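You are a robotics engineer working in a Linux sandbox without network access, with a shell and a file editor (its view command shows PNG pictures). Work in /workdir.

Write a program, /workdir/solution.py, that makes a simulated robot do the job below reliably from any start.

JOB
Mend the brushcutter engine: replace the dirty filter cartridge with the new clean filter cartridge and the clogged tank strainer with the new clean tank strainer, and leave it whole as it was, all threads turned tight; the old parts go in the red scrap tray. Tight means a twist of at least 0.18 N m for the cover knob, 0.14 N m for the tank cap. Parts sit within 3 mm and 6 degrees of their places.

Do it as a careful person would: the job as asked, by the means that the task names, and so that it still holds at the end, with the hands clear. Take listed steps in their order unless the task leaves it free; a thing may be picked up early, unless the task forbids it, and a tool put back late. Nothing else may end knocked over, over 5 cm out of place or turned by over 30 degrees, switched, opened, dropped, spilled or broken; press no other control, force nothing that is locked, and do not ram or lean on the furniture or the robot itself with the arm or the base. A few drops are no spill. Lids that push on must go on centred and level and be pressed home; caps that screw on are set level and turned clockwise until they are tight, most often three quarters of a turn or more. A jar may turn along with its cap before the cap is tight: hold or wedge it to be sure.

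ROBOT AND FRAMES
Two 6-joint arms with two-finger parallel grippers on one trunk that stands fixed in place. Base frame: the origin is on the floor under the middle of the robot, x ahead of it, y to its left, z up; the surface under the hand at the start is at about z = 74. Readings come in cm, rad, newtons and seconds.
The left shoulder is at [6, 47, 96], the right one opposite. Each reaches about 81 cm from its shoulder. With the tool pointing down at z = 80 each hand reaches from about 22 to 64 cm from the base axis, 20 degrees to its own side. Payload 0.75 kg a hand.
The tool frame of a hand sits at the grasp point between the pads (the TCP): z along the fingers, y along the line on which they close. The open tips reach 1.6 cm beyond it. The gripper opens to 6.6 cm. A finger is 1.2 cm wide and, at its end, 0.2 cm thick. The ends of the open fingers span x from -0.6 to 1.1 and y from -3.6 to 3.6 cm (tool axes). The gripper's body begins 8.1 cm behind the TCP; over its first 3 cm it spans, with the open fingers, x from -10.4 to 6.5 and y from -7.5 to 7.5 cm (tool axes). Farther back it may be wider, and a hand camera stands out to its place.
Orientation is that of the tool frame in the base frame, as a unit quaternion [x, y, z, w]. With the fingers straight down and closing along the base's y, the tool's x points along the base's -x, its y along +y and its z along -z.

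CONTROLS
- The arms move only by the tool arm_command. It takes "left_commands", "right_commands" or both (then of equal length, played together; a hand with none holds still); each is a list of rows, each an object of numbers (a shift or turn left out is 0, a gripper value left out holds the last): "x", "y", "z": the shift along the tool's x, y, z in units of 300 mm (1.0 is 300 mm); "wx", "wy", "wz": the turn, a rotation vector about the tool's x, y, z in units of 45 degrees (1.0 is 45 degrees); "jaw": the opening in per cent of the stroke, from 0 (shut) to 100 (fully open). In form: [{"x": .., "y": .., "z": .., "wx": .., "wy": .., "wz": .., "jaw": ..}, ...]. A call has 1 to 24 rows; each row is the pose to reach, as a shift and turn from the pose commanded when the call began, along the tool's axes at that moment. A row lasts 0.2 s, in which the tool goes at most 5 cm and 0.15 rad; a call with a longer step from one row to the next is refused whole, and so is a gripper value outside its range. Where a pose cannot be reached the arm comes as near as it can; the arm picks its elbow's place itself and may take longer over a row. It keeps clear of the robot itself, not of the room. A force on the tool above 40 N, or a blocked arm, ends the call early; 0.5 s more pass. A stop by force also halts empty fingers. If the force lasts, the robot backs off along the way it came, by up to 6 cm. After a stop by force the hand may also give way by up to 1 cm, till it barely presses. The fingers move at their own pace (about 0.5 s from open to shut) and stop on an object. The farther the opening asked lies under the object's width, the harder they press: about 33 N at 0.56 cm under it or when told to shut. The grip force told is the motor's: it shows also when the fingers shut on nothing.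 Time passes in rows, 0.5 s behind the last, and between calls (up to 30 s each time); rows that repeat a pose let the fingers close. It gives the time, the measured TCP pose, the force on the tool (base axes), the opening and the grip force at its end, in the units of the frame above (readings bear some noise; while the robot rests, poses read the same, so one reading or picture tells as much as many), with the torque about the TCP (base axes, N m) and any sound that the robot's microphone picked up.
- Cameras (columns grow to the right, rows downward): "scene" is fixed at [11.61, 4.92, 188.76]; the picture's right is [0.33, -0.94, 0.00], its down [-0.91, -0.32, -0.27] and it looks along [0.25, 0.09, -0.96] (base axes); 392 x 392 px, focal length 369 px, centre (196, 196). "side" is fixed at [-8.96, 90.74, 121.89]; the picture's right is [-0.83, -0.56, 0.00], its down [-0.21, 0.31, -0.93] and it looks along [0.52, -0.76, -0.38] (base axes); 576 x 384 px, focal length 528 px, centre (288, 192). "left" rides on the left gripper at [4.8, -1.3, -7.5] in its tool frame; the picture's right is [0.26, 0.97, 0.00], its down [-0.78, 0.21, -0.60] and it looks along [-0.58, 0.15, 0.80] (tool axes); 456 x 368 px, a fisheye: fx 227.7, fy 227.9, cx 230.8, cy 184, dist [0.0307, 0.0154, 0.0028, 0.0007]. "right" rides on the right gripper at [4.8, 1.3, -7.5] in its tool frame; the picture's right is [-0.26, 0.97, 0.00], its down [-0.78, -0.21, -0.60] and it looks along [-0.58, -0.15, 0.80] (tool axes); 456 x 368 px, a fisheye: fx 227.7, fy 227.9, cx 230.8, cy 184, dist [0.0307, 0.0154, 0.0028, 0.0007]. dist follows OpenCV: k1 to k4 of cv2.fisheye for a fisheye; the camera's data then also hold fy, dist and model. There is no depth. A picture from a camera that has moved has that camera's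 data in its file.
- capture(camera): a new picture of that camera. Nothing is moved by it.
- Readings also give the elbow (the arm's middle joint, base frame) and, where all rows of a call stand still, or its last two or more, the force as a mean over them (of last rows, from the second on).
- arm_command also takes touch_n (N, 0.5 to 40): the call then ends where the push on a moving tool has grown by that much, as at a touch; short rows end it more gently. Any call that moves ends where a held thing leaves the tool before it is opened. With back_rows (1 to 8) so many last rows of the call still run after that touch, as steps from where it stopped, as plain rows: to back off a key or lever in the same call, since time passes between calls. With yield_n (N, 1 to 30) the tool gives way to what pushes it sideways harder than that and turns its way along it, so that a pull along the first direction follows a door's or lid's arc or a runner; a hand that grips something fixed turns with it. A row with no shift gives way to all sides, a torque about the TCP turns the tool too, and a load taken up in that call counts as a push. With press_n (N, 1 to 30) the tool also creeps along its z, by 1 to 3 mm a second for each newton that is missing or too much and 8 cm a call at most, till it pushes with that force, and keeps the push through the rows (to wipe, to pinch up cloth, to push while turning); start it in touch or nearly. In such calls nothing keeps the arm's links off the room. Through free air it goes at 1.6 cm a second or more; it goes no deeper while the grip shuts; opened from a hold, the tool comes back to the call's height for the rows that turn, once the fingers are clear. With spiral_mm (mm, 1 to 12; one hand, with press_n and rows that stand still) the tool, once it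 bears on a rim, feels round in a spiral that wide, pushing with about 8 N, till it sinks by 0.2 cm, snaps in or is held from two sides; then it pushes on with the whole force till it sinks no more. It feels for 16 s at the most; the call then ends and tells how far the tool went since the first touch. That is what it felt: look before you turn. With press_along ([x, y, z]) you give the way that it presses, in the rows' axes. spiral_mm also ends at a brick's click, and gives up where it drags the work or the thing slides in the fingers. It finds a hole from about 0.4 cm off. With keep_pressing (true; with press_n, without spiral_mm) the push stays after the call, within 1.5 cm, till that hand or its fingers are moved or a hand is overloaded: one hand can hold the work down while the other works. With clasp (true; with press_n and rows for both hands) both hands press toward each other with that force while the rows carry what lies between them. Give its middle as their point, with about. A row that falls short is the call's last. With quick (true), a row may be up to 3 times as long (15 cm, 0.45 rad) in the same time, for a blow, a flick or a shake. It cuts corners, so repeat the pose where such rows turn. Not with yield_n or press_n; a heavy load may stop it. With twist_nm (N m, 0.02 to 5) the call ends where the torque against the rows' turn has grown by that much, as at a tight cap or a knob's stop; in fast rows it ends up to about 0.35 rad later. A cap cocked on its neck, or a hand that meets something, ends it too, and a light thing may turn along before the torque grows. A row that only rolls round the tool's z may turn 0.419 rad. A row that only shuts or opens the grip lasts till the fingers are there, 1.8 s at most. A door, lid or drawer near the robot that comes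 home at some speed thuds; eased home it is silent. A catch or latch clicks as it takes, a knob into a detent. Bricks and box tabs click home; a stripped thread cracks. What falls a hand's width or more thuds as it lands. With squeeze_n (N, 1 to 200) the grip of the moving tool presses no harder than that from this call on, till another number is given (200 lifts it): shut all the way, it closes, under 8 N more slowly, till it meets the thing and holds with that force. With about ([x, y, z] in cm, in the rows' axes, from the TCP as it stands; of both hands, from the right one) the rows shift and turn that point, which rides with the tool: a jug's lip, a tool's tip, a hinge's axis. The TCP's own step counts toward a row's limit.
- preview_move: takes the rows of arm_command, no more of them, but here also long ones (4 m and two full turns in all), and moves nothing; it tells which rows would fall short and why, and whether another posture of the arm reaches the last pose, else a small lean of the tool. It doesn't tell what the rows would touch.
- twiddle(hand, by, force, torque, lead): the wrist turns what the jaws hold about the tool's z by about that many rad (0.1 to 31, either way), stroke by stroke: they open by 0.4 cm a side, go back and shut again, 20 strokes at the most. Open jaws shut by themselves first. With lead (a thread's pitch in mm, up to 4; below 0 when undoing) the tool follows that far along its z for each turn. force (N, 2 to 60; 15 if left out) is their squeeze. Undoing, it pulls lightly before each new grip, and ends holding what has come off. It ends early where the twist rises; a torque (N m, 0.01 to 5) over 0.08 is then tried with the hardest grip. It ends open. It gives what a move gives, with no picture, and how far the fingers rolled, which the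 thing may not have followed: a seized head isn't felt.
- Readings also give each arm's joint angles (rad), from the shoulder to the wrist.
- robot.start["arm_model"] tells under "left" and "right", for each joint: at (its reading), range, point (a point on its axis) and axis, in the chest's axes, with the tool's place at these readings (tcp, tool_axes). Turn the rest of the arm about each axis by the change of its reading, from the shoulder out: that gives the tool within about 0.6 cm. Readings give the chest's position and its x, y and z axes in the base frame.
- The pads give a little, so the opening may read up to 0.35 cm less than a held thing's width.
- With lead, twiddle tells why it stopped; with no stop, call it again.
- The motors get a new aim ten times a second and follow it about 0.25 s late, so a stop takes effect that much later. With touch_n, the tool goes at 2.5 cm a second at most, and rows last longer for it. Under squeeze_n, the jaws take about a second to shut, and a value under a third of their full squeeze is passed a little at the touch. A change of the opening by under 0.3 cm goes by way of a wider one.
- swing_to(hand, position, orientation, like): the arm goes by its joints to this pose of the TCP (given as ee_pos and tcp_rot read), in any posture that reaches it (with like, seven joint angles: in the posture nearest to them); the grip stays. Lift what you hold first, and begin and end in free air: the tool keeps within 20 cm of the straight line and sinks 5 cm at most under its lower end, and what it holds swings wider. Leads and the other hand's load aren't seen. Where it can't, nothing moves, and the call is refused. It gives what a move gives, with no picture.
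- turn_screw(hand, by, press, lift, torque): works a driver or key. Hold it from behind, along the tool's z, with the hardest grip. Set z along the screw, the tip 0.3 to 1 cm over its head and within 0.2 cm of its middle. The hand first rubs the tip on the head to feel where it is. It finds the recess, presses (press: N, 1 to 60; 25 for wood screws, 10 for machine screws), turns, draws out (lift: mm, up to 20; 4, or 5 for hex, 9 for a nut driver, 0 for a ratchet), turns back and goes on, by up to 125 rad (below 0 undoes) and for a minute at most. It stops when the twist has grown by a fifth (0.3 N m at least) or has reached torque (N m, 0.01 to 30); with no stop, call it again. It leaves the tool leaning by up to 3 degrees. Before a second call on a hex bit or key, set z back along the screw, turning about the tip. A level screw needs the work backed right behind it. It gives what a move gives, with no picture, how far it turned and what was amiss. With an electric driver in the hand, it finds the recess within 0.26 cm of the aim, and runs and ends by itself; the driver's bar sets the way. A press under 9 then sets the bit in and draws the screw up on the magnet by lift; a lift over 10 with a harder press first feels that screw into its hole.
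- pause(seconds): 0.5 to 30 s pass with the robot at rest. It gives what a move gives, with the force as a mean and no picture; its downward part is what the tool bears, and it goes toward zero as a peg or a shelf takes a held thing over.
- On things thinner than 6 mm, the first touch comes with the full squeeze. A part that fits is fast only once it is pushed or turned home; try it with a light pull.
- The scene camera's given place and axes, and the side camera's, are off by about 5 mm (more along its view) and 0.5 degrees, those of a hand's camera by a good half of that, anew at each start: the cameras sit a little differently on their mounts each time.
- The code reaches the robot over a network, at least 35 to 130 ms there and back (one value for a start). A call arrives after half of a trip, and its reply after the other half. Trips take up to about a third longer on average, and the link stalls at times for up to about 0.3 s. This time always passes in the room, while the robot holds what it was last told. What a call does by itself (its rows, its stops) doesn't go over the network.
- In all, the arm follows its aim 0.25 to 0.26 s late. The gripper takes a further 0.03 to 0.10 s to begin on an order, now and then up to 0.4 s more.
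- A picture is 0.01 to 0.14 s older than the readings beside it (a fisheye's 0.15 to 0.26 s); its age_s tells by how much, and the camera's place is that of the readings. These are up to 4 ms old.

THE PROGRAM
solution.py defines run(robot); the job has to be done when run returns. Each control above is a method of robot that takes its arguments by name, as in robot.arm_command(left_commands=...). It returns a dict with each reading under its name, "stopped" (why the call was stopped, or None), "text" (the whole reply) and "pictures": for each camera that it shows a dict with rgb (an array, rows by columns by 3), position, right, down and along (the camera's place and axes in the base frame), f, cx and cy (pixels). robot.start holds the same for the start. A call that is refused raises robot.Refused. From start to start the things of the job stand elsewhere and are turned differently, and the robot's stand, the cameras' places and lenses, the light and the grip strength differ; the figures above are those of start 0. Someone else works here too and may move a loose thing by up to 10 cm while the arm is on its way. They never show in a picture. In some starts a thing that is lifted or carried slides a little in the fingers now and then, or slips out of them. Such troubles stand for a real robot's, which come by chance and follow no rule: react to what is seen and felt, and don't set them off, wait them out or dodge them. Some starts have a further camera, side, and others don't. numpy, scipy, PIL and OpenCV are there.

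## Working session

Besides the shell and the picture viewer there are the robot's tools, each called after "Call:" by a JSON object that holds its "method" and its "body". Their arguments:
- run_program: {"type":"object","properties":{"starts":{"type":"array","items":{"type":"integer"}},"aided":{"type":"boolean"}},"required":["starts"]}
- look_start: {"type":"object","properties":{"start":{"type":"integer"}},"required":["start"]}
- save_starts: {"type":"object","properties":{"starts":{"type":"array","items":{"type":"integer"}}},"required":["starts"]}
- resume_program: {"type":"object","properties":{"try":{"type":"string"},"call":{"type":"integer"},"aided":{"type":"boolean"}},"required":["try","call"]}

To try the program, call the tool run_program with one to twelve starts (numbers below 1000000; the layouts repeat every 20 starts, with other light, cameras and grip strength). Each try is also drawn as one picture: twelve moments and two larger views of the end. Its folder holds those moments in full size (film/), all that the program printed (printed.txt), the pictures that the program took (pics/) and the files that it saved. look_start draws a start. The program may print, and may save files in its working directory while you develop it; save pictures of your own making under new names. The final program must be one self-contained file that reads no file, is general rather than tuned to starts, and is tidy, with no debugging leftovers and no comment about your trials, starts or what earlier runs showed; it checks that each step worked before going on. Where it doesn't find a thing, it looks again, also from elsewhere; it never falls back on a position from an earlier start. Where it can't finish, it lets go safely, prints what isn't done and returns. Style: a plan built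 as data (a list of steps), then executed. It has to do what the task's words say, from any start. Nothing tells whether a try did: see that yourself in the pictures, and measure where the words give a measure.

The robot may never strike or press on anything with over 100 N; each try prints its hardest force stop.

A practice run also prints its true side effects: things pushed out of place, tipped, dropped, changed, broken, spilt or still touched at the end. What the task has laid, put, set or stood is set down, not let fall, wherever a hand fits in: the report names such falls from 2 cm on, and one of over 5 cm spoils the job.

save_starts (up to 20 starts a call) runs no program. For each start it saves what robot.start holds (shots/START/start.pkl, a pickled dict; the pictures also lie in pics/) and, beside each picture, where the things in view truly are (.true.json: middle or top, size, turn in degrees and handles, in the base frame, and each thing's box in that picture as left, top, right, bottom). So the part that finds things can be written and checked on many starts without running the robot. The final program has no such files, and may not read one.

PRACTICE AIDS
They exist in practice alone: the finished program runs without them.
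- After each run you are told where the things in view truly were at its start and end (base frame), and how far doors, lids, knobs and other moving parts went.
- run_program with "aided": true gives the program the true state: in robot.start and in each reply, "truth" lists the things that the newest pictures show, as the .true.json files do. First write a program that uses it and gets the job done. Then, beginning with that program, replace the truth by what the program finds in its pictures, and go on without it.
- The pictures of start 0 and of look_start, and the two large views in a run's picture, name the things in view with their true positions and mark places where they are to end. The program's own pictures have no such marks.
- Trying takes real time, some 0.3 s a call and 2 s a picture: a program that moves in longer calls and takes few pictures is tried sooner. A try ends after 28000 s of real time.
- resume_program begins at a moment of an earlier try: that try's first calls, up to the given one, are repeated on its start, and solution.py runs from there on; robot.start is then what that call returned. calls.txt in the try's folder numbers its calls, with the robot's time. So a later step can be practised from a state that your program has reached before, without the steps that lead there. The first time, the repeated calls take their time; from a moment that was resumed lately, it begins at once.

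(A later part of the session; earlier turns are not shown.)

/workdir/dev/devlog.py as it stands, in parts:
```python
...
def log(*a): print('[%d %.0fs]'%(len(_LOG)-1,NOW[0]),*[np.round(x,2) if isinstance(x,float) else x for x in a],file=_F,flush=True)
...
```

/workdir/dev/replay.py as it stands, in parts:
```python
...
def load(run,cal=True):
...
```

```bash
cd /workdir && cat src/30_calib.py src/40_vision.py
```

```text
# ---------------------------------------------------------------- self-calibration

def features(picture):
    """SIFT features of the picture as a camera looking straight down would see it."""
    half, focal = 330, 200.0
    grid = np.indices((2 * half + 1,) * 2).transpose(1, 2, 0)
    pixels = picture.lens(np.dstack([(grid - half) / focal, -np.ones(grid.shape[:2])]) @ picture.pose.R)
    grey = cv2.cvtColor(picture.sample(picture.rgb, pixels), cv2.COLOR_RGB2GRAY)
    clear = picture.sample(cv2.erode(picture.clear, np.ones((15, 15))), pixels) > 0.99
    points, codes = cv2.SIFT_create(contrastThreshold=0.006).detectAndCompute(grey, clear.astype(np.uint8))
    keep = [k for k, point in enumerate(points) if point.size < 9]
    places = np.array([points[k].pt[::-1] for k in keep]).reshape(-1, 2) - 0.25
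    flat = (places - half) / focal
    return SimpleNamespace(flat=flat, rays=unit(np.c_[flat, -np.ones(len(flat))]) @ picture.pose.R,
                           codes=codes[keep] if keep else [], angles=np.array([points[k].angle for k in keep]))


def matches(a, b):
    """Pairs of features that look alike and agree with one motion of the camera."""
    if min(len(a.codes), len(b.codes)) < 12:
        return []
    pairs = np.array([(m.queryIdx, m.trainIdx) for m, other in cv2.BFMatcher().knnMatch(a.codes, b.codes, 2)
                      if m.distance < 0.75 * other.distance
                      and abs(wrap(a.angles[m.queryIdx] - b.angles[m.trainIdx], 360)) < 25])
    if len(pairs) < 12:
        return []
    _, good = cv2.findEssentialMat(a.flat[pairs[:, 0]], b.flat[pairs[:, 1]], np.eye(3), cv2.RANSAC, 0.999, 0.0035)
    return pairs[good.ravel() > 0] if good is not None and good.sum() >= 10 else []


def tracks(pictures):
    """Sightings of the same spots from several places: picture numbers, spot numbers and rays."""
    found = [features(picture) for picture in pictures]
    first = np.cumsum([0] + [len(f.flat) for f in found])
    links = np.array([(first[i] + m, first[j] + n) for i in range(len(found)) for j in range(i)
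                      for m, n in matches(found[i], found[j])]).reshape(-1, 2)
    _, label = connected_components(coo_matrix((np.ones(len(links)), links.T), (first[-1],) * 2), directed=False)
    view = np.repeat(np.arange(len(found)), np.diff(first))
    eyes = np.array([picture.pose.p for picture in pictures])
    keep = np.zeros(len(label), bool)
    for spot in np.flatnonzero(np.bincount(label) >= 2):
        views = view[label == spot]
        keep[label == spot] = len(set(views)) == len(views) and np.ptp(eyes[views], axis=0).max() > 3
    return view[keep], np.unique(label[keep], return_inverse=True)[1], np.vstack([f.rays for f in found])[keep]


def find_mount(arm, pictures):
    """Find where the camera sits on the hand from the open fingers, which stay sharp in the mean of its pictures."""
    edges = [pair for sign in (-1, 1) for pair in pairwise(FINGER_OUTLINE * (1, sign, 1))]
    points, next_points = (np.vstack([a + np.outer(np.linspace(0.12, 0.88, 16) + on, b - a) for a, b in edges]) for on in (0, 0.01))
    fingers = SimpleNamespace(points=points, next_points=next_points, visible=lambda eye: True)
    mean = copy(pictures[0])
    mean.colour, mean.clear, mean.pose = np.mean([p.colour for p in pictures], 0), np.ones_like(mean.clear), arm.told_mount
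    pose = fit(mean, fingers, Pose(), [1.0] * 3 + [0.8 * DEG] * 3, reaches=(16, 10, 6, 3, 1.5, 1))
    if pose.score < 0.7:
        raise Failed(f"the {arm.side} camera doesn't show its fingers")
    arm.seen_mount = pose.inverse() * arm.told_mount
    arm.calibrate(arm.errors)


def calibrate(arms, pictures):
    """Find both arms' errors by bundle adjustment, with the bench top as the level.

    Returns the spots that were seen and the remaining doubt about the hands' tilt (rad).
    """
    view, spot, rays = tracks(pictures)
    if len(view) < 100:
        return np.zeros((0, 3)), np.inf
    size, count = len(ERROR_SPREAD), spot.max() + 1
    prior = np.tile(ERROR_SPREAD ** -2.0, len(arms))

    def summed(values):
        total = np.zeros((count,) + values.shape[1:])
        np.add.at(total, spot, values)
        return total

    spots = None
    for step in range(50):
        poses = [p.arm.pose_at(p.joints) * p.arm.mount for p in pictures]
        eyes = np.array([pose.p for pose in poses])[view]
        seen = np.einsum("nij,nj->ni", np.array([pose.R for pose in poses])[view], rays)
        if spots is None:
            spots = summed(eyes + seen * ((BENCH + 3 - eyes[:, 2]) / seen[:, 2])[:, None]) / np.bincount(spot)[:, None]
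        twists = np.zeros((len(pictures), 6, len(prior)))
        for twist, picture in zip(twists, pictures):
            first = arms.index(picture.arm) * size
            twist[:, first:first + size] = picture.arm.camera_jacobian(picture.joints)
        way = unit(spots[spot] - eyes)
        noise = max(0.4, 20 * 0.8 ** step) / pictures[0].focal[0]
        weight = 1 / np.hypot(noise, length(way - seen))[:, None, None]
        miss = (way - seen)[:, :, None] * weight
        by_spot = (np.eye(3) - way[:, :, None] * way[:, None]) / length(spots[spot] - eyes)[:, None, None] * weight
        by_error = np.concatenate([skew(seen) * weight, -by_spot], 2) @ twists[view]
        normal = summed(by_spot @ by_spot) + 0.01 * np.eye(3)
        pull, coupling = summed(by_spot @ miss), summed(by_spot @ by_error)
        doubt = np.sqrt(np.linalg.inv(normal)[:, 2, 2])
        if step >= 22:
            height = spots[:, 2] - BENCH
            free_height = height - np.linalg.solve(normal, pull)[:, 2, 0]
            band = np.hypot(max(0.1, 0.8 * 0.88 ** (step - 22)), doubt)
            on_bench = np.exp(-0.5 * (free_height / band) ** 2) * (doubt < 0.4) / band ** 2
            normal[:, 2, 2] += on_bench
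            pull[:, 2, 0] += on_bench * height
        inverse = np.linalg.inv(normal)
        errors = np.concatenate([arm.errors for arm in arms])
        reduced = (np.einsum("nki,nkj->ij", by_error, by_error) + np.diag(prior)
                   - np.einsum("nki,nkj->ij", coupling, inverse @ coupling))
        slope = (by_error * miss).sum((0, 1)) + prior * errors - (coupling * (inverse @ pull)).sum((0, 1))
        change = -np.linalg.solve(reduced, slope)
        spots -= np.clip((inverse @ (pull + coupling @ change[:, None]))[..., 0], -5, 5)
        for arm, own in zip(arms, (errors + change).reshape(-1, size)):
            arm.calibrate(own)
    for picture in pictures:
        picture.place()
    tilt = twists[:, :2] @ np.linalg.inv(reduced) @ twists[:, :2].transpose(0, 2, 1)
    sure = (summed(1.0 * (length(way - seen) < 2 * noise)) >= 3) & (doubt < 0.5)
    return spots[sure], np.sqrt(np.trace(tilt, axis1=1, axis2=2).max())


# ---------------------------------------------------------------- finding things by their edges

def hsv(colours):
    flat = np.float32(colours).reshape(-1, 1, 3) / 255
    return np.moveaxis(cv2.cvtColor(flat, cv2.COLOR_RGB2HSV).reshape(np.shape(colours)), -1, 0)


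@dataclass
class Tint:
    """A range of colours: a hue and its tolerance in degrees, and limits of saturation and brightness."""

    hue: tuple = (0, 180)
    saturation: tuple = (0, 1)
    brightness: tuple = (0, 1)

    def fits(self, colours):
        hue, saturation, brightness = hsv(colours)
        return ((abs(wrap(hue - self.hue[0], 360)) <= self.hue[1]) & (saturation == np.clip(saturation, *self.saturation))
                & (brightness == np.clip(brightness, *self.brightness)))


class Shape:
    """The edges of a thing, with the origin in the middle of its top.

    rings: (radius, level) of the edges that show; face: a ring that shows the thing's colour;
    profile: the radius' factor by angle; yaws: the turns (degrees) that look different.
    """

    def __init__(self, rings, face, profile=np.ones_like, yaws=(0,)):
        self.rings, self.face, self.profile, self.yaws = np.array(rings, float), circle(*face), profile, yaws
        self.radius = self.rings[:, 0].max()
        ring, angle = np.array([(k, a) for k, (radius, _) in enumerate(rings)
                                for a in np.linspace(0, 2 * np.pi, int(12 + 24 * radius), endpoint=False)]).T
        radius, level = self.rings[ring.astype(int)].T
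        self.points, self.next_points = self.outline(radius, level, angle), self.outline(radius, level, angle + 0.01)

    def outline(self, radius, level, angle):
        radius = radius * self.profile(angle)
        return np.c_[radius * np.cos(angle), radius * np.sin(angle), level + 0 * angle]

    def visible(self, eye):
        """Which edge points the thing itself doesn't hide from an eye in its own frame."""
        seen = np.ones(len(self.points), bool)
        for radius, level in self.rings:
            share = (level - self.points[:, 2]) / (eye[2] - self.points[:, 2])
            x, y, _ = (self.points + share[:, None] * (eye - self.points)).T
            seen &= (share <= 0) | (np.hypot(x, y) > radius * self.profile(np.arctan2(y, x)))
        return seen


def edge_profiles(picture, shape, pose, steps):
    """The shape's edge points in view, their normals in the picture, and the strength of the edges at steps along these."""
    pixels = picture.pixels(pose.outer(shape.points))
    along = unit(picture.pixels(pose.outer(shape.next_points)) - pixels)[:, None]
    across = along[..., ::-1] * (1, -1)
    lines = pixels[:, None] + steps[:, None] * across
    colours = np.array([[picture.sample(picture.colour, lines + side * across + k * along) for k in (-1, 0, 1)]
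                        for side in (-0.7, 0.7)])
    contrast, slant = length((colours[1] - colours[0]).mean(0)), length((colours[:, 2] - colours[:, 0]).mean(0))
    peaks = (contrast == cv2.dilate(contrast, np.ones((1, 5)))) & (contrast > 4 + 1.5 * slant)
    peaks[:, [0, -1]] = False
    seen = shape.visible(pose.inner(picture.pose.p)) & (picture.sample(picture.clear, pixels) > 0.99)
    return shape.points[seen], across[seen, 0], (peaks * np.sqrt(contrast))[seen]


def fit(picture, shape, guess, spread, reaches=(4, 2.5, 1.5, 1)):
    """Fit the shape's edges to the picture; spread: the doubt about the guess in x, y, z and about x, y, z.

    The pose comes with a score, the share of the edges in view that are there.
    """
    def moved(change):
        return guess.turned(change[3:], guess.p).shifted(change[:3])

    def offsets(change):
        return (picture.pixels(moved(change).outer(points)) * across).sum(1)

    change, prior = np.zeros(6), np.array(spread, float) ** -2
    for reach in reaches:
        steps = np.arange(-2 * reach, 2 * reach + 0.01, 0.25)
        points, across, strength = edge_profiles(picture, shape, moved(change), steps)
        slopes = (np.array([offsets(change + step) for step in 1e-4 * np.eye(6)]) - offsets(change)).T / 1e-4
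        apart = np.tile(steps, (len(points), 1))
        for noise in np.geomspace(0.8, 0.4, 6) * reach:
            share = strength * np.exp(-0.5 * (apart / noise) ** 2)
            share /= share.sum(1, keepdims=True) + 2
            step = np.linalg.solve(slopes.T * share.sum(1) @ slopes + np.diag(prior),
                                   slopes.T @ (share * apart).sum(1) - prior * change)
            change, apart = change + step, apart - (slopes @ step)[:, None]
    pose = moved(change)
    pose.score = (strength * (abs(apart) < 0.6)).any(1).sum() / max(len(points), 0.35 * len(shape.points))
    return pose


def level_grid(centre, span, cell):
    steps = np.arange(-span, span + cell / 2, cell)
    return centre + np.stack(np.meshgrid(steps, steps, [0], indexing="ij"), -1)[:, :, 0]


def likely_poses(picture, shape, guess, span, cells, count):
    """Poses level with the guess and within span of it at which the picture's edges run like the shape's."""
    cell, eye, half = shape.radius / cells, picture.pose.p, 2 * cells
    centre = guess.outer(shape.rings[0, 1] * UP)
    grid = level_grid(centre, span + 1.5 * shape.radius, cell)
    colour, clear = picture.colours(grid)
    down, right = np.gradient(cv2.GaussianBlur(colour, (0, 0), 0.8), axis=(0, 1))
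    edges = ((down + 1j * right) ** 2).sum(2)
    edges *= clear / (abs(edges) + 20)
    poses = [guess * Pose(R=turn(yaw * DEG * UP)) for yaw in shape.yaws]
    scores = []
    for pose in poses:
        rays = pose.outer([shape.points, shape.next_points])[:, shape.visible(pose.inner(eye))] - eye
        first, second = (eye - centre + rays * (centre - eye)[2] / rays[..., 2:])[..., :2] / cell + half
        template = np.zeros((2 * half + 1,) * 2, complex)
        np.add.at(template, tuple(np.clip(first.round(), 0, 2 * half).astype(int).T), -(unit(second - first) @ (1, 1j)) ** 2)
        scores.append(sum(cv2.filter2D(part(edges), -1, part(template) / len(first), borderType=cv2.BORDER_CONSTANT)
                          for part in (np.real, np.imag)))
    score, best = np.max(scores, 0) * (length(grid - centre) <= span), np.argmax(scores, 0)
    peaks = np.argwhere((score == cv2.dilate(score, np.ones((5, 5)))) & (score > 0.1))
    return [poses[best[at]].shifted(grid[at] - centre) for at in sorted(map(tuple, peaks), key=lambda at: -score[at])[:count]]
```

```bash
cd /workdir && cat src/50_scene.py src/60_route.py
```

```text
# ---------------------------------------------------------------- the things and the bench

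@dataclass
class Thread:
    pitch: float
    length: float  # the angle from tight to free
    tight: float  # N m
    undone: float = 0.0


@dataclass(eq=False)
class Thing:
    """Something that the cameras can find; its pose is that of the middle of its top."""

    name: str
    place: str
    tint: Tint
    shape: Shape
    height: float
    seat: str = ""  # what it is stacked on in the engine
    level: float = 0.0  # how high its top is there over the bench
    rise: float = 0.0  # the lift that frees it from there
    mouth: float = 0.0  # the lift up to which it fits closely
    width: float = 0.0  # the fingers' opening when they hold it
    bite: float = 0.0  # how far down its side they reach
    thread: Thread = None
    pose: Pose = None

    def hull(self, pose):
        angles = np.linspace(0, TURN, 48, endpoint=False)
        return pose.outer(np.vstack([self.shape.outline(self.shape.radius, level, angles) for level in (0, -self.height)]))

    def sightings(self, picture, guess, span, tilt=0.003):
        """Poses within span of the guess at which the picture shows the thing's colour and edges, best first."""
        def coloured(pose):
            colours, seen = picture.colours(pose.outer(self.shape.face))
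            return seen.any() and self.tint.fits(np.median(colours[seen], 0))

        rough = islice(filter(coloured, likely_poses(picture, self.shape, guess, span, 12, 30)), 3)
        poses = [fit(picture, self.shape, close, (1, 1, 0.3, tilt, tilt, 1))
                 for pose in rough for close in likely_poses(picture, self.shape, pose, 0.8, 24, 2)]
        return sorted((pose for pose in poses if pose.score > 0.4 and coloured(pose)), key=lambda pose: -pose.score)

    def search(self, pictures, level):
        """The pose at about this level that most pictures agree on, or None."""
        poses = [pose for picture in pictures
                 for pose in self.sightings(picture, Pose([*picture.tool.p[:2], BENCH + level]), 28)[:1]]
        groups = [[other for other in poses if length(other.p - pose.p) < 0.6 + 0.1 * self.shape.radius] for pose in poses]
        group = max(groups, key=lambda group: sum(pose.score for pose in group), default=[])
        if len(group) < 2:
            return None
        return Pose(np.median([pose.p for pose in group], 0), max(group, key=lambda pose: pose.score).R)

    def grasp(self, arm, top, lean, swivel):
        """The tool's pose with its pads on the thing's sides, when that stands with its top at this point."""
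        R = arm.aimed(top, lean, swivel)
        return Pose(top + (0.7 * np.cos(lean) + 0.6 * abs(np.sin(lean)) - self.bite) * UP - R @ PINCH, R)


def all_things():
    red, grey, white = Tint((5, 12), (0.25, 1)), Tint(saturation=(0, 0.25)), Tint(saturation=(0, 0.18), brightness=(0.65, 1))
    cartridge = dict(shape=Shape([(2.7, 0), (0.97, 0)], (1.85, 0)), height=3.4,
                     seat="air box", level=13.5, rise=6.9, mouth=0.9, width=5.25, bite=1.9)
    strainer = dict(shape=Shape([(1.75, 0), (1.32, 0)], (1.53, 0)), height=4.2,
                    seat="tank neck", level=11.0, rise=3.0, mouth=3.0, width=3.36, bite=0.9)
    star = Shape([(1.46, 0), (0.29, 0), (1.55, -0.2)], (0.85, 0), lambda a: 1 + 0.1 * np.cos(6 * a), range(-30, 30, 10))
    oblong = Shape([(8, 0), (8, -3)], (5, -2.6), lambda a: 1 / np.maximum(abs(np.cos(a)), abs(np.sin(a)) * 8 / 9), range(-90, 90, 6))
    return [
        Thing("cover knob", ON_ENGINE, grey, star, 1.8, "air box",
              level=17.4, rise=1.4, mouth=1.4, width=3.15, bite=1.3, thread=Thread(0.1, 6 * TURN, 0.18)),
        Thing("filter cover", ON_ENGINE, red, Shape([(3.22, -1.65), (3.62, -2.05), (1.82, 0), (1.82, -1.5)], (2.7, -1.6)), 6.1,
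              "air box", level=15.6, rise=7.5, mouth=3.4, width=3.42, bite=1.2),
        Thing("dirty cartridge", ON_ENGINE, Tint((20, 25), (0.08, 0.48), (0, 0.9)), **cartridge),
        Thing("clean cartridge", ON_BENCH, Tint((28, 14), (0.36, 1), (0.7, 1)), **cartridge),
        Thing("air box", ON_ENGINE, grey, Shape([(2.98, -0.15), (3.9, -0.9), (0.82, 0.9)], (2, 0)), 4, "air box", level=10.1),
        Thing("tank cap", ON_ENGINE, grey, Shape([(2.6, -0.25), (2.4, 0), (2.6, -3)], (1.5, 0)), 3.0, "tank neck",
              level=11.6, rise=2.4, mouth=2.4, width=5.02, bite=1.8, thread=Thread(0.4, 2 * TURN, 0.14)),
        Thing("clogged strainer", ON_ENGINE, Tint((36, 15), (0.11, 0.7)), **strainer),
        Thing("clean strainer", ON_BENCH, white, **strainer),
        Thing("tank neck", ON_ENGINE, white, Shape([(1.3, 0)], (1.65, 0)), 1.7, "tank neck", level=9.7),
        Thing("scrap tray", ON_BENCH, red, oblong, 3.0),
    ]


class Scene:
    """Where the things are, where the bench is bare, and how high everything stands."""

    CELL = 0.5
    GRID = level_grid(np.array([45, 5, BENCH]), 60, CELL)
    # The engine in its own frame: the two seats, and blocks as (x range, y range, height).
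    SEATS = {"air box": np.array([10, 0, 0]), "tank neck": np.array([-10.45, -1.55, 0])}
    BLOCKS = [((-15.5, 15.5), (-8.5, 8.5), 0.8), ((-14.8, -6), (-6.5, 6), 8), ((-3.5, 3.5), (-3.5, 3.5), 15.4),
              ((-1, 3.3), (-1, 3.3), 18.3), ((-3.5, 3), (4, 7.5), 14), ((-5, 7), (-9, -4), 11), ((3.5, 10), (-4, 4), 9.5)]
    STUD_HEIGHT, ENGINE_HEIGHT, TRAY_FLOOR = 17.0, 18.3, 0.4

    def __init__(self):
        self.things = {thing.name: thing for thing in all_things()}
        self.tray = self.things["scrap tray"]
        self.known = False
        self.clutter = np.zeros((0, 3))
        self.wood = self.bare = None

    def stack(self, seat):
        """The seat and what is on it, from the bottom up."""
        return sorted((t for t in self.things.values() if t.seat == seat and t.place == ON_ENGINE), key=lambda t: t.level)

    def seated(self, part):
        """Where the part's top is when it sits in the engine."""
        return np.r_[self.stack(part.seat)[-1].pose.p[:2], BENCH + part.level]

    @property
    def engine(self):
        (a, b), (own_a, own_b) = (self.things[name].pose.p for name in self.SEATS), self.SEATS.values()
        R = turn((bearing(a - b) - bearing(own_a - own_b)) * UP)
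        return Pose([*((a + b - R @ (own_a + own_b)) / 2)[:2], BENCH], R)

    def in_tray(self, point):
        return all(abs(self.tray.pose.inner(point)) < (7.5, 7.5, 4))

    def note(self, thing, pose):
        """Record where a thing was seen; what lies under it or in it is where that puts it."""
        for other in self.things.values():
            if thing is self.tray and other.place == IN_TRAY:
                other.pose = other.pose.shifted(pose.p - thing.pose.p)
            elif thing.place == other.place == ON_ENGINE and thing.seat == other.seat:
                other.pose = Pose([*pose.p[:2], BENCH + other.level])
        thing.pose = pose

    def update(self, pictures):
        """Map the bench and find everything that lies open to view."""
        self.map_bench(pictures)
        tops = [self.stack(seat)[-1] for seat in self.SEATS]
        for thing in tops + [thing for thing in self.things.values() if thing.place == ON_BENCH]:
            pose = thing.search(pictures, thing.level if thing in tops else thing.height + self.TRAY_FLOOR / 2)
            if pose:
                self.note(thing, pose)
        missing = [thing.name for thing in self.things.values() if thing.pose is None]
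        if missing:
            raise Failed("not found: " + ", ".join(missing))
        self.known = True
        for part in self.things.values():
            if part.place == LOST:
                self.trace(part, pictures)

    def trace(self, part, pictures):
        """Find a part that has left the fingers, on its seat or off it."""
        for level in (part.level, part.level + part.mouth / 2, part.level + part.mouth):
            pose = part.search(pictures, level)
            if pose and length((pose.p - self.seated(part))[:2]) < 1.5:
                part.place, part.pose = ON_ENGINE, pose
                return
        pose = part.search(pictures, part.height + self.TRAY_FLOOR)
        if pose:
            part.place, part.pose = IN_TRAY if self.in_tray(pose.p) else ON_BENCH, pose

    def map_bench(self, pictures):
        """The bench is bare where most pictures show the colour that prevails at its level."""
        colours, seen = map(np.array, zip(*(picture.colours(self.GRID) for picture in pictures)))
        seen &= [length(self.GRID - picture.pose.p) < 2.2 * (picture.pose.p[2] - BENCH) for picture in pictures]
        hue, saturation, brightness = hsv(colours[seen])
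        usual = abs(wrap(hue - np.bincount(hue[saturation > 0.15].astype(int)).argmax(), 360)) < 6
        hue, saturation, brightness = (np.median(values[usual]) for values in (hue, saturation, brightness))
        self.wood = Tint((hue, 12), (saturation - 0.22, saturation + 0.17), (0.5 * brightness, 1))
        self.bare = (self.wood.fits(colours) & seen).sum(0) > np.maximum(0.5 * seen.sum(0), 1)

    def note_clutter(self, spots):
        """Keep the clusters of surveyed spots that stand high and are no part of the engine."""
        spots = spots[(spots[:, 2] > BENCH + 5.5) & (abs(self.engine.inner(spots)[:, :2]) > (17, 11)).any(1)]
        self.clutter = spots[(length(spots[:, None] - spots) < 6).sum(1) > 2]

    def cells(self, points):
        return np.clip(np.round((points - self.GRID[0, 0])[..., :2] / self.CELL), 0, len(self.GRID) - 1).astype(np.int32)

    def heights(self, margin, without=()):
        """A map of how high things stand, widened by a margin; a wide margin also shuns the clutter."""
        if not self.known:
            return np.full(self.GRID.shape[:2], BENCH + self.ENGINE_HEIGHT + margin)
        solids = [self.engine.outer(lattice(x, y, (top, top), step=40)) for x, y, top in self.BLOCKS]
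        solids += [t.hull(t.pose) for t in self.things.values() if t.place not in (IN_HAND, LOST) and t not in without]
        if self.things["air box"] not in without:
            solids.append(circle(0.4, BENCH + self.STUD_HEIGHT) + self.things["air box"].pose.p * (1, 1, 0))
        if margin > 1:
            solids += [spot + circle(0.5, 10) for spot in self.clutter]
        ground = np.full(self.GRID.shape[:2], BENCH - margin, np.float32)
        for solid in sorted(solids, key=lambda solid: solid[:, 2].max()):
            cv2.fillConvexPoly(ground, cv2.convexHull(self.cells(solid)[:, ::-1].copy()), float(solid[:, 2].max()))
        size = 2 * round(margin / self.CELL) + 1
        return cv2.dilate(ground, cv2.getStructuringElement(cv2.MORPH_ELLIPSE, (size, size))) + 0.8 * margin

    def above(self, ground, points):
        return (points[:, 2] > ground[tuple(self.cells(points).T)]).all()

    def free_spots(self, part):
        """Bare points of the bench with room for the part, and how much room there is to spare."""
        free = self.bare & (self.heights(0.5, [part]) < BENCH)
        room = (ndimage.distance_transform_edt(free) * self.CELL - part.shape.radius)[::4, ::4]
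        return self.GRID[::4, ::4][room > 1.5], room[room > 1.5]


# ---------------------------------------------------------------- choosing arms, grips and places

def hand_points():
    """Points on the open fingers, the gripper's body and the wrist, in the tool's frame."""
    sections = [((0, 1.1), (3.2, 3.6), 1.6), ((-0.7, 1.6), (3.2, 4.3), -1), ((-1.8, 2.4), (3.3, 5.2), -3.5), ((-2.6, 2.9), (3.3, 7), -5.5)]
    finger = np.vstack([lattice(x, y, (z, z), step=1) for x, y, z in sections])
    return np.vstack([finger, finger * (1, -1, 1), lattice((-10.4, 6.5), (-7.5, 7.5), (-11.1, -8.1), step=1.5),
                      lattice((-6, 6), (-5, 5), (-25, -13), step=3)])


HAND = hand_points()
BACKED_OFF = Pose((0, 0, -4))


@dataclass
class Grip:
    """How a hand stands on a part; on a thread it can swing so far to either side of its swivel."""

    arm: Arm
    lean: float
    swivel: float
    swing: float
    cost: float


@dataclass(eq=False)
class Site:
    """A place at which a part is taken or put, by the point where its top is."""

    scene: Scene
    part: Thing
    place: str
    top: np.ndarray
    cost: float = 0.0
    grips: dict = field(default_factory=dict)

    def __post_init__(self):
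        near = {ON_ENGINE: self.scene.stack(self.part.seat), IN_TRAY: [self.scene.tray]}.get(self.place, [])
        self.tight, self.wide = (self.scene.heights(margin, near + [self.part]) for margin in (0.5, 2))
        self.rise = self.part.rise if self.place == ON_ENGINE else 0
        self.thread = self.part.thread if self.place == ON_ENGINE else None

    def grip(self, arm, lean):
        """The best grip here with this arm and lean, or None."""
        if (arm, lean) not in self.grips:
            self.grips[arm, lean] = (self.turning_grip if self.thread else self.plain_grip)(arm, lean)
        return self.grips[arm, lean]

    def stances(self, arm, lean):
        """Swivels at which the hand has room, each with its cost and the poses that the arm has to reach."""
        for swivel in np.arange(-140, 141, 10) * DEG:
            pose = self.part.grasp(arm, self.top, lean, swivel)
            stretch = arm.stretch(pose)
            if stretch < EASY_REACH and self.scene.above(self.tight, pose.outer(HAND)):
                cramped = not self.scene.above(self.wide, pose.outer(HAND))
                cost = 3 * abs(lean) + 0.5 * max(stretch - 55, 0) + abs(swivel) + 2 * cramped
                yield cost, swivel, (pose, pose * BACKED_OFF, pose.raised(self.rise + 1.5))

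    def plain_grip(self, arm, lean):
        stances = sorted(self.stances(arm, lean), key=lambda stance: stance[0])
        return next((Grip(arm, lean, swivel, 0, cost) for cost, swivel, poses in stances if arm.reaches(*poses)), None)

    def turning_grip(self, arm, lean):
        swivels = np.array([swivel for _, swivel, poses in self.stances(arm, lean) if arm.reaches(*poses)])
        arc = max(np.split(swivels, np.flatnonzero(np.diff(swivels) > 11 * DEG) + 1), key=len)
        if len(arc) < 5:
            return None
        return Grip(arm, lean, arc.mean(), np.ptp(arc) / 2, 8 * lean ** 2 + 0.2 * self.thread.length / np.ptp(arc))


class Router:
    """Finds out which hand carries a part, and by way of which spot on the bench if neither reaches both ends."""

    LEANS = np.radians([0, 10, 15, 20, 25, 30, 35, 40])

    def __init__(self, scene, arms):
        self.scene, self.arms = scene, arms

    def takes(self, part):
        """The grips with which the part can be taken where it is."""
        site = Site(self.scene, part, part.place, part.pose.p)
        return [grip for arm, lean in product(self.arms, self.LEANS) if (grip := site.grip(arm, lean))]

    def targets(self, part, place):
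        if place == ON_ENGINE:
            return [Site(self.scene, part, place, self.scene.seated(part))]
        others = [thing.pose.p for thing in self.scene.things.values() if thing.place == IN_TRAY and thing is not part]
        points = self.scene.tray.pose.outer([(x, y, 0) for x in (-2.8, 2.8) for y in (-2.8, 2.8)])
        return [Site(self.scene, part, place, np.r_[point[:2], BENCH + Scene.TRAY_FLOOR + part.height])
                for point in points if all(length((point - other)[:2]) > 6.5 for other in others)]

    def spots(self, part, arms):
        """Free sites on the bench for these arms, best first; the few that both arms reach are kept for handing over."""
        points, room = self.scene.free_spots(part)
        away = {arm: length((points - arm.shoulder)[:, :2]) for arm in self.arms}
        costs = 0.6 * np.maximum(5 - room, 0) + 0.04 * length(points - part.pose.p)
        costs += sum(0.25 * np.maximum(abs(away[arm] - 45) - 9, 0) for arm in arms)
        costs += sum(0.25 * np.maximum(72 - away[arm], 0) for arm in self.arms if arm not in arms)
        for k in np.argsort(costs)[:150]:
            yield Site(self.scene, part, ON_BENCH, points[k] + part.height * UP, costs[k])

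    @staticmethod
    def leg(takes, sites):
        """The cheapest way to carry a part to one of the sites without a change of grip, or None."""
        legs = [SimpleNamespace(take=take, site=site, put=put, cost=take.cost + put.cost + site.cost)
                for take in takes for site in sites if (put := site.grip(take.arm, take.lean))]
        return min(legs, key=lambda leg: leg.cost, default=None)

    def first_leg(self, part, place, takes):
        arms = {min(takes, key=lambda take: take.cost).arm} if takes else set()
        targets = [] if place == ON_BENCH else self.targets(part, place)
        ends = [grip for site, arm, lean in product(targets, self.arms, self.LEANS) if (grip := site.grip(arm, lean))]
        if not takes or (place != ON_BENCH and not ends):
            raise Failed(f"no hand can bring the {part.name} to its place")
        if ends:
            arms.add(min(ends, key=lambda end: end.cost).arm)

        def stopover(spot):
            leg = self.leg(takes, [spot])
            if leg and ends:
                onward = self.leg(ends, [spot])
                leg.cost += 2 + onward.cost if onward else np.inf
            return leg

        direct = self.leg(takes, targets)
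        stopovers = (leg for leg in map(stopover, self.spots(part, arms)) if leg and leg.cost < np.inf)
        legs = [direct] if direct else list(islice(stopovers, 12))
        if not legs:
            raise Failed(f"there is no room for the {part.name} on the bench")
        return min(legs, key=lambda leg: leg.cost)
```

```bash
cd /workdir && cat src/70_job.py; cat dev/devlog.py
```

```text
# ---------------------------------------------------------------- the work

@dataclass
class Hold:
    """A part in a hand: how far the tool leans against the part's axis, and where the part's top is in the tool's frame."""

    arm: Arm
    part: Thing
    lean: float
    top: np.ndarray

    @property
    def pose(self):
        return Pose(self.top, FINGERS_DOWN @ turn([0, self.lean, 0]))

    def tool_at(self, top, swivel):
        R = self.arm.aimed(top, self.lean, swivel)
        return Pose(top - R @ self.top, R)


class Job:
    """The skills that the plan's steps call for."""

    # Where each hand goes to look over the bench, with lean and swivel in degrees; it rests at the last place.
    VIEWS = {
        "left": [((32, 42, 110), 0, 0), ((44, 34, 100), 0, 70), ((44, 30, 100), 0, -70), ((42, 16, 98), 30, 0),
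                 ((30, 16, 108), 0, -20), ((44, 8, 99), 25, 30), ((40, 26, 98), 0, 20), ((28, 48, 106), 0, 0)],
        "right": [((34, -24, 108), 0, 0), ((36, -10, 99), 0, -70), ((38, -10, 99), 0, 70), ((44, -4, 98), 32, 0),
                  ((28, -2, 104), 0, 0), ((46, -12, 100), 10, 25), ((28, -48, 106), 0, 0)],
    }

    def __init__(self, robot):
        self.robot = robot
        self.arms = [Arm(robot, side) for side in self.VIEWS]
        self.scene = Scene()
        self.router = Router(self.scene, self.arms)
        self.pictures = [Picture(robot.start["pictures"][arm.side], arm) for arm in self.arms]
        self.calibrated = False
        self.hold = None

    # ---- moving about

    def holding(self, arm):
        return self.hold is not None and self.hold.arm is arm

    def clear(self, arm, ground, pose):
        """Whether the hand and its load stay over the map at this pose."""
        load = self.hold.part.hull(self.hold.pose) if self.holding(arm) else HAND[:1]
        return self.scene.above(ground, pose.outer(np.vstack([HAND, load])))

    def over(self, arm, ground, pose):
        """The pose, raised till it is clear."""
        poses = (arm.in_reach(pose.raised(by)) for by in range(30))
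        return next((pose for pose in poses if self.clear(arm, ground, pose)), arm.in_reach(pose.raised(30)))

    def travel(self, arm, goal):
        """Go up, across and down, no higher than it takes, with the other arm out of the way."""
        for other in self.arms:
            if other is not arm:
                self.rest(other)
        self.fly(arm, goal)

    def fly(self, arm, goal):
        ground, ends = self.scene.heights(2), (arm.pose, goal)
        if length((goal.p - arm.pose.p)[:2]) + 10 * length(arm.pose.error_to(goal)[3:]) < 1:
            return arm.move(goal)
        for level in np.arange(BENCH + 8, BENCH + 34, 2):
            corners = [arm.in_reach(end.raised(level - end.p[2])) if level > end.p[2] else end for end in ends]
            path = corners[:1] + arm.line(*corners, step=1.5)
            if all(self.clear(arm, ground, pose) for pose in path) and arm.reaches(*path[::2]):
                break
        corners = [corner for corner, end in zip(corners, ends) if corner is not end]
        return arm.move(*corners, goal, step=2.5 if self.holding(arm) else 3.5, swing=0.12 if self.holding(arm) else 0.25)

    def view_pose(self, arm, view, shift=(0, 0, 0)):
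        point, lean, swivel = np.add(view[0], shift), view[1] * DEG, view[2] * DEG
        return self.over(arm, self.scene.heights(2), Pose(point, arm.aimed(point, lean, swivel)))

    def rest(self, arm):
        home = self.VIEWS[arm.side][-1]
        if length(arm.pose.p - home[0]) > 8:
            self.fly(arm, self.view_pose(arm, home))

    # ---- looking

    def survey(self, attempt):
        """Look over the bench with both hands, from other places at each attempt."""
        shift = min(attempt, 1) * np.array([3 * np.cos(2.4 * attempt), 4 * np.sin(2.4 * attempt), 1])
        pictures = []
        for arm in self.arms:
            for view in self.VIEWS[arm.side]:
                self.travel(arm, self.view_pose(arm, view, shift))
                pictures.append(self.look(arm))
        if self.calibrated:
            return self.scene.update(pictures)
        self.pictures += pictures
        for arm in self.arms:
            find_mount(arm, [picture for picture in self.pictures if picture.arm is arm])
        spots, doubt = calibrate(self.arms, self.pictures[-34:])
        if doubt > 0.6 * DEG:
            raise Failed("the pictures show too little to calibrate the arms")
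        self.scene.update(pictures)
        self.scene.note_clutter(spots)
        self.calibrated = True

    def look(self, arm):
        picture = arm.look()
        if self.holding(arm):
            self.measure_hold(picture)
            picture.hide(self.hold.part.hull(picture.tool * self.hold.pose))
        return picture

    def locate(self, thing, picture):
        poses = thing.sightings(picture, thing.pose, 2.5)
        if not poses:
            raise Failed(f"the {thing.name} isn't where it was expected")
        self.scene.note(thing, poses[0])

    def measure_hold(self, picture):
        """See how the part sits in the fingers, in which it may have slid or swung."""
        hold, best = self.hold, None
        if hold.arm.opening < hold.part.width - 0.6:
            raise Failed(f"the {hold.part.name} has left the fingers")
        for swing, slide in product((0, 15, -15), (0, 0.5, 1, -0.5)):
            guess = picture.tool * hold.pose.turned([0, swing * DEG, 0], PINCH) * Pose(-slide * UP)
            best = max(filter(None, [best, *hold.part.sightings(picture, guess, 1, tilt=0.1)]), key=lambda pose: pose.score, default=None)
            if best and best.score > 0.55:
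                break
        if best:
            x, _, z = best.R[:, 2] @ picture.tool.R
            hold.top = picture.tool.inner(best.p)
            if abs(np.arctan2(-x, -z) - hold.lean) > 4 * DEG:
                hold.lean = np.arctan2(-x, -z)
            hold.top = picture.tool.inner(fit(picture, hold.part.shape, self.righted(best, picture.tool * hold.pose), (1, 1, 0.5, 0.003, 0.003, 1)).p)

    @staticmethod
    def righted(pose, like):
        return pose.turned(np.cross(pose.R[:, 2], like.R[:, 2]), pose.p)

    def look_past_load(self, arm, near, points):
        """Take a picture from the pose close to the given one at which the held part hides least of the points."""
        trial, ground = self.look(arm), self.scene.heights(2)

        def merit(pose):
            trial.pose = pose * arm.mount
            return trial.colours(points)[1].mean() - 0.02 * length(pose.p - near.p) - (not arm.reaches(pose))

        side = near.R[:, 1]
        shifts = [across * side + ahead * np.cross(side, UP) + up * UP
                  for across, ahead, up in product((0, -5, 5, -9, 9), (0, 3, -3), (0, 4, 10))]
        self.travel(arm, max((self.over(arm, ground, near.shifted(shift)) for shift in shifts), key=merit))
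        return self.look(arm)

    # ---- taking and putting

    def reach_for(self, part, grip, swivel):
        """Bring the open fingers round the part, by a look from close by."""
        arm = grip.arm
        for _ in range(3):
            before = part.pose.p
            self.travel(arm, part.grasp(arm, before, grip.lean, swivel) * BACKED_OFF)
            self.locate(part, self.look(arm))
            if length(part.pose.p - before) < 0.7:
                break
        goal = part.grasp(arm, part.pose.p, grip.lean, swivel)
        arm.approach(goal, -goal.R[:, 2], 0.2)

    def pinch(self, arm, part, force=SQUEEZE):
        arm.jaws(0, force)
        if abs(arm.opening - part.width) > 0.28:
            raise Failed(f"the fingers missed the {part.name}")

    def let_go(self, arm, part):
        """Open, back off and see where the part stands."""
        arm.jaws(STROKE)
        arm.move(arm.pose * BACKED_OFF, step=1)
        self.locate(part, self.look(arm))

    def take(self, part, grip):
        arm, seated = grip.arm, part.place == ON_ENGINE
        self.reach_for(part, grip, grip.swivel - grip.swing)
        self.pinch(arm, part)
        top = arm.pose.inner(part.pose.p) * (1, 0, 1)
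        if seated and part.thread:
            self.unscrew(part, grip)
        elif not arm.lift(1):
            raise Failed(f"the {part.name} is stuck")
        self.hold, part.place = Hold(arm, part, grip.lean, top), IN_HAND
        free = BENCH + part.level + part.rise + 1.2 if seated else part.pose.p[2] + 2
        arm.move(arm.pose.raised(max(free - arm.pose.outer(top)[2], 0.5)), step=0.8)

    def inspect(self, site, grip):
        """Look at the site again just before the part goes there."""
        arm, part, scene = grip.arm, site.part, self.scene
        near = self.hold.tool_at(site.top, grip.swivel).raised(site.rise + 2)
        if site.place == ON_BENCH:
            patch = site.top + np.vstack([circle(r, -part.height) for r in np.arange(0.5, part.shape.radius + 1, 0.5)])
            colours, seen = self.look_past_load(arm, near, patch).colours(patch)
            if (seen & ~scene.wood.fits(colours)).mean() > 0.2:
                raise Failed(f"the spot for the {part.name} isn't free")
            return
        base = scene.tray if site.place == IN_TRAY else scene.stack(part.seat)[-1]
        before = base.pose.p
        self.locate(base, self.look_past_load(arm, near, base.pose.outer(base.shape.points)))
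        site.top = site.top + (base.pose.p - before) * (1, 1, 0)

    def put(self, site, grip):
        arm, part, hold = grip.arm, site.part, self.hold
        self.inspect(site, grip)
        self.travel(arm, hold.tool_at(site.top, grip.swivel).raised(site.rise + 1.8))
        self.look(arm)
        goal = hold.tool_at(site.top, grip.swivel)
        proud = site.thread.pitch * site.thread.length / TURN if site.thread else 0
        if site.place == ON_ENGINE:
            arm.approach(goal.raised(part.mouth + 0.6), 1.2 * UP, 0.12)
        else:
            arm.approach(goal.raised(0.6), UP, 0.5)
        self.set_down(arm, goal.p[2] + proud, (0.15, 0.3, 0.45) if site.place == ON_ENGINE else ())
        self.hold, part.place, part.pose = None, site.place, Pose(site.top + proud * UP)
        if site.thread:
            site.thread.undone = site.thread.length
        self.let_go(arm, part)
        if site.place == ON_ENGINE and (abs(part.pose.p - site.top - proud * UP) > (0.4, 0.4, 0.45)).any():
            raise Failed(f"the {part.name} doesn't sit right")

    def set_down(self, arm, level, rubs):
        """Lower the load till it rests; where it is held up above the level, rub it round to find the way in."""
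        for radius in (*rubs, None):
            arm.lower(arm.pose.p[2] - level + 1.2)
            if arm.pose.p[2] < level + 0.45:
                return
            if radius:
                arm.rub(radius)
        raise Failed(f"the {self.hold.part.name} doesn't go down")

    def bring(self, part, place):
        """Carry the part to a place, handing it over by way of the bench where need be."""
        if part.place == LOST:
            raise Failed(f"the {part.name} is lost")
        for _ in range(4):
            takes = [Grip(self.hold.arm, self.hold.lean, 0, 0, 0)] if self.hold else self.router.takes(part)
            leg = self.router.first_leg(part, place, takes)
            if not self.hold:
                self.take(part, leg.take)
            self.put(leg.site, leg.put)
            if part.place == place:
                return
        raise Failed(f"the {part.name} isn't {place}")

    # ---- threads

    def helix(self, arm, part, angle, step):
        """Poses that turn the pinched part along its thread, anticlockwise."""
        start = arm.pose
        axis = start.outer(start.inner(part.pose.p) * (1, 0, 1))
        angles = np.linspace(0, angle, int(abs(angle) / step) + 2)[1:]
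        return [start.turned(a * UP, axis).raised(part.thread.pitch * a / TURN) for a in angles]

    def stroke(self, arm, part, angle, **options):
        before = arm.swivel(arm.pose)
        try:
            arm.guide(self.helix(arm, part, angle, 0.13), **options)
        finally:
            part.thread.undone = min(part.thread.undone + arm.swivel(arm.pose) - before, part.thread.length)

    def regrip(self, part, grip, swivel, force=SQUEEZE):
        """Let go, swing round the part to the swivel, look at it and pinch it again."""
        arm, thread = grip.arm, part.thread
        arm.jaws(STROKE)
        part.pose = Pose(self.scene.seated(part) + max(thread.undone, 0) / TURN * thread.pitch * UP)
        now = arm.swivel(arm.pose)
        swivels = np.linspace(now, swivel, int(abs(swivel - now) / 0.28) + 2)[1:]
        arm.move(*(part.grasp(arm, part.pose.p, grip.lean, s) for s in swivels), swing=0.33, rest=2)
        self.locate(part, self.look(arm))
        goal = part.grasp(arm, part.pose.p, grip.lean, swivel)
        if length(goal.p - arm.pose.p) > 0.3:
            arm.approach(goal, -goal.R[:, 2], 0.2)
        self.pinch(arm, part, force)

    def unscrew(self, part, grip):
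        """Undo the pinched part stroke by stroke, till a light pull lifts it."""
        arm, thread = grip.arm, part.thread
        for _ in range(int((thread.length + 1.5 * TURN) / (2 * grip.swing)) + 1):
            self.stroke(arm, part, 2 * grip.swing)
            if thread.undone >= thread.length:
                if arm.lift(0.8):
                    return
                arm.guide([arm.pose.raised(-0.4)])
            self.regrip(part, grip, grip.swivel - grip.swing)
        raise Failed(f"the {part.name} doesn't come off")

    def wrench(self, part, grip):
        """Turn on by small steps with the full grip; tells whether the twist got well beyond tight."""
        arm, swing = grip.arm, min(grip.swing, 35 * DEG)
        self.regrip(part, grip, grip.swivel + swing, FULL_SQUEEZE)
        arm.guide([arm.pose])
        for pose in self.helix(arm, part, -2 * swing, 3.5 * DEG):
            arm.follow([pose], onward=True)
            if arm.twist_about(part.pose.p) > 2.5 * part.thread.tight:
                return True
        return False

    # ---- the plan's verbs

    def take_off(self, part):
        if part.place != ON_BENCH:
            self.bring(part, ON_BENCH)

    def scrap(self, part):
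        if part.place != IN_TRAY:
            self.bring(part, IN_TRAY)

    def fit(self, part):
        self.bring(part, ON_ENGINE)

    def tighten(self, part):
        grip = min(self.router.takes(part), key=lambda grip: grip.cost, default=None)
        if grip is None:
            raise Failed(f"no hand can turn the {part.name}")
        arm, thread = grip.arm, part.thread
        self.reach_for(part, grip, grip.swivel + grip.swing)
        self.pinch(arm, part)
        while thread.undone > -1.5 * TURN:
            if thread.undone > thread.length - TURN / 2:
                arm.lower(1)
            try:
                self.stroke(arm, part, -2 * grip.swing, twist_nm=0.15)
            except Resisted:
                if self.wrench(part, grip):
                    thread.undone = 0
                    break
            self.regrip(part, grip, grip.swivel + grip.swing)
        part.pose = Pose(self.scene.seated(part))
        self.let_go(arm, part)
        if thread.undone or part.pose.p[2] > BENCH + part.level + 0.35:
            thread.undone = thread.length
            self.fit(part)
            raise Failed(f"the {part.name} didn't run down its thread")

    # ---- running the plan

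    def recover(self):
        """After a failure: keep a part that is still held, let go of anything else, and rise clear of the work."""
        self.scene.known = False
        for arm in self.arms:
            if self.holding(arm):
                arm.jaws(0)
                if arm.opening < self.hold.part.width - 0.6:
                    self.hold.part.place, self.hold = LOST, None
            if not self.holding(arm):
                arm.jaws(STROKE)
            arm.guide([arm.pose])
            safe = self.over(arm, self.scene.heights(2), arm.pose)
            if safe.p[2] > arm.pose.p[2] + 0.5:
                arm.move(safe, step=1.5)

    def perform(self, verb, name):
        """Do a step of the plan; returns why it could not be done, or None."""
        trouble = None
        for attempt in range(ATTEMPTS):
            try:
                if trouble:
                    self.recover()
                if not self.scene.known:
                    self.survey(attempt)
                getattr(self, verb.replace(" ", "_"))(self.scene.things[name])
                return None
            except (Failed, self.robot.Refused) as failure:
                trouble = failure
                print(f"{verb} {name}: {failure}")
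        return trouble

    def finish(self, tidy):
        """Leave the hands empty and clear of the work."""
        for attempt in range(3):
            try:
                if attempt or not tidy:
                    self.recover()
                if self.hold:
                    self.survey(attempt)
                    self.bring(self.hold.part, ON_BENCH)
                for arm in self.arms:
                    self.rest(arm)
                return
            except (Failed, self.robot.Refused) as failure:
                print(f"clearing the hands: {failure}")


def run(robot):
    job, steps = Job(robot), list(PLAN)
    while steps and job.perform(*steps[0]) is None:
        steps.pop(0)
    job.finish(tidy=not steps)
    print("Not done: " + "; ".join(map(" ".join, steps)) if steps else "Done: both parts are renewed and the engine is closed.")

# ---- development harness
import pickle as _pk, time as _tm
np.set_printoptions(precision=2,suppress=True,linewidth=170)
_LOG=[]; TRUTH={}; _F=open('dev.txt','w'); NOW=[0,0]
def log(*a): print('[%d %.0fs]'%(len(_LOG)-1,NOW[0]),*[np.round(x,2) if isinstance(x,float) else x for x in a],file=_F,flush=True)
def tru(n):
    for k,t in TRUTH.items():
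        if k.endswith(n) or k.startswith(n): return t
def T(n): return np.array(tru(n)['centre'],float)
def tr(n):
    t=tru(n); return (t['centre'],t['yaw'],t['tilt']) if t else None
class Spy:
    def __init__(s,r): s.r=r; s.start=r.start; s.Refused=r.Refused; s.note('start',{},r.start)
    def note(s,n,kw,o):
        _LOG.append((n,kw,o)); NOW[0]=o.get('t',NOW[0]); s.last=o
        for t in o.get('truth',[]): TRUTH[t['name']]=t
        extra={k:v for k,v in o.items() if v is not None and not k.startswith(('left','right','chest')) and k not in('text','truth','pictures','t','taken','arm_model')}
        if extra: log('   !!',extra)
    def __getattr__(s,n):
        def f(**kw): o=getattr(s.r,n)(**kw); s.note(n,kw,o); return o
        return f
KEEP={}
_run=globals().get('run')
def run(robot):
    try: (globals().get('main') or _run)(Spy(robot))
    finally: _pk.dump(_LOG,open('log.pkl','wb')); _pk.dump(KEEP,open('keep.pkl','wb'))
```

```bash
cd /workdir && ls shots/0 shots/0/pics && python3 -c "
import json
for t in json.load(open('shots/0/pics/000_scene.true.json')): print(t)
" ; cat dev/replay.py; cat dev/evalscene.py; cat dev/calls.py
```

```text
shots/0:
pics
start.pkl

shots/0/pics:
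000_left.json
000_left.png
000_left.true.json
000_right.json
000_right.png
000_right.true.json
000_scene.json
000_scene.png
000_scene.true.json
000_side.json
000_side.png
000_side.true.json
time_s
things
import sys,pickle,glob,types
import numpy as np
np.set_printoptions(precision=2,suppress=True,linewidth=170)
exec(''.join(open(f).read() for f in sorted(glob.glob('/workdir/src/*.py'))))
def load(run,cal=True):
    L=pickle.load(open(run+'/log.pkl','rb')); keep=pickle.load(open(run+'/keep.pkl','rb'))
    r=SimpleNamespace(start=L[0][2]); arms={h:Arm(r,h) for h in('left','right')}; pics=[]; truth={}
    if cal:
        for h in arms:
            if h+'_mount' in keep: arms[h].seen_mount=Pose(*keep[h+'_mount'])
            arms[h].calibrate(keep[h])
    for k,(n,kw,o) in enumerate(L):
        if 'left_ee_pos' in o:
            for a in arms.values(): a.read(o)
        for t in o.get('truth',[]): truth[t['name']]=t
        for c,p in o['pictures'].items():
            v=Picture(p,arms.get(c)); v.k=k; v.cam=c; v.truth=dict(truth); pics.append(v)
    return SimpleNamespace(L=L,arms=arms,pics=pics,hand=[p for p in pics if p.arm],truth=truth,keep=keep,at={p.k:p for p in pics})
import sys,time; sys.path.insert(0,'dev')
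from replay import *
from multiprocessing import Pool
cv2.setNumThreads(1)
TN={'cover knob':'cover knob','tank cap':'tank cap','clean cartridge':'clean filter cartridge','clean strainer':'clean tank strainer','scrap tray':'red scrap tray'}
def job(run):
    r=load(run); ps=[p for p in r.hand if 0<p.k<=r.keep['nsurvey']]; s=Scene(); t=time.process_time(); out=[run[5:]]
    try: s.update(ps); s.note_clutter(r.keep['spots'])
    except Failed as e: out.append(str(e)); return ' '.join(out),None
    out.append('%.0fs %d'%(time.process_time()-t,len(s.clutter)))
    for n,m in TN.items():
        tr=ps[-1].truth[m]; c=np.array(tr['centre'],float); c[2]=tr['foot_top_z'][1]; out.append(np.array2string(s.things[n].pose.p-c,precision=1))
    out.append('%.0f %.1f'%(wrap(bearing(s.tray.pose.R[:,0])/DEG-tr['yaw'],180),bearing(s.engine.R[:,0])/DEG-ps[-1].truth['brushcutter engine']['yaw']))
    h=s.heights(2); im=np.dstack([s.bare*120,np.clip((s.heights(.5)-73.5)*13,0,255),np.clip((h-74)*10,0,255)]).astype(np.uint8)
    return ' '.join(out),im[50:190][::-1,::-1].copy()
if __name__=='__main__':
    from sheet import sheet
    O=Pool(2).map(job,sys.argv[1:]); print('\n'.join(o[0] for o in O)); sheet([o[1] for o in O if o[1] is not None],4,1.5)
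import sys; sys.path.insert(0,'/workdir/dev')
from replay import *
run,side,name,k0,k1=sys.argv[1:6]
L=pickle.load(open(run+'/log.pkl','rb')); keep=pickle.load(open(run+'/keep.pkl','rb')); a=Arm(SimpleNamespace(start=L[0][2]),side); a.seen_mount=Pose(*keep[side+'_mount']); a.calibrate(keep[side])
for k in range(int(k0),min(len(L),int(k1)+1)):
    n,kw,o=L[k]
    if 'left_ee_pos' not in o: continue
    a.read(o); t=[t for t in o.get('truth',[]) if name in t['name']]; rows=kw.get(side+'_commands',[])
    print(k,n[:5],len(rows),'G',a.pose.outer([.5,0,.9]),'st %.1f'%a.stretch(a.pose),'F',a.force,'T',a.torque,a.opening,a.grip_force,*((t[0]['centre'],t[0]['yaw'],t[0]['tilt']) if t else ()),(o.get('stopped') or '')[:60])
```

```bash
cd /workdir && python3 -c "
import pickle
L=pickle.load(open('runs/009_start1/log.pkl','rb'))
print(len(L))
import collections
print(collections.Counter(l[0] for l in L))
for l in L:
    if l[2].get('stopped'): print(l[0],{k:v for k,v in l[1].items() if 'commands' not in k},l[2]['stopped'])
print(L[30][2]['text'])
print(L[30][2].keys())
"
```

```text
311
Counter({'arm_command': 150, 'pause': 109, 'capture': 51, 'start': 1})
arm_command {'quick': False, 'twist_nm': 0.15} stopped in row 10 (left hand): the torque grew by the amount asked; the commanded pose is now the measured one
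t: 42.4
left_ee_pos: [27.86, 47.37, 105.93]
left_tcp_rot: [-0.021, 1.0, 0.0, -0.004]
left_contact_force: [3.0, 0.1, 0.9]
left_mean force: [2.28, -0.01, 0.91]
left_torque: [-0.03, -0.02, 0.0]
left_grip_width: 6.58
left_finger_force: 0.1
left_joint angles: [-0.017, -0.461, 0.0, 2.019, 0.002, 1.592, 0.024]
left_elbow: [-1.96, 47.05, 125.62]
right_ee_pos: [33.75, -24.06, 108.08]
right_tcp_rot: [-0.335, 0.942, -0.001, -0.002]
right_contact_force: [-2.7, -2.0, -1.7]
right_mean force: [-2.45, -1.8, -1.72]
right_torque: [0.02, 0.05, 0.0]
right_grip_width: 6.61
right_finger_force: 0.0
right_joint angles: [0.691, 0.007, 0.0, 1.496, 0.0, 1.646, 0.005]
right_elbow: [10.67, -43.24, 126.26]
right joints allow a turn about the tool's z of: [2.967, -2.967]
chest position: [-0.02, 0.01, 95.98]
chest axes: [[1.0, 0.0, 0.0], [0.0, 1.0, 0.0], [0.0, 0.0, 1.0]]
dict_keys(['stopped', 'text', 't', 'left_ee_pos', 'left_tcp_rot', 'left_contact_force', 'left_mean force', 'left_torque', 'left_grip_width', 'left_finger_force', 'left_joint angles', 'left_elbow', 'right_ee_pos', 'right_tcp_rot', 'right_contact_force', 'right_mean force', 'right_torque', 'right_grip_width', 'right_finger_force', 'right_joint angles', 'right_elbow', "right joints allow a turn about the tool's z of", 'chest position', 'chest axes', 'truth', 'pictures'])
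```

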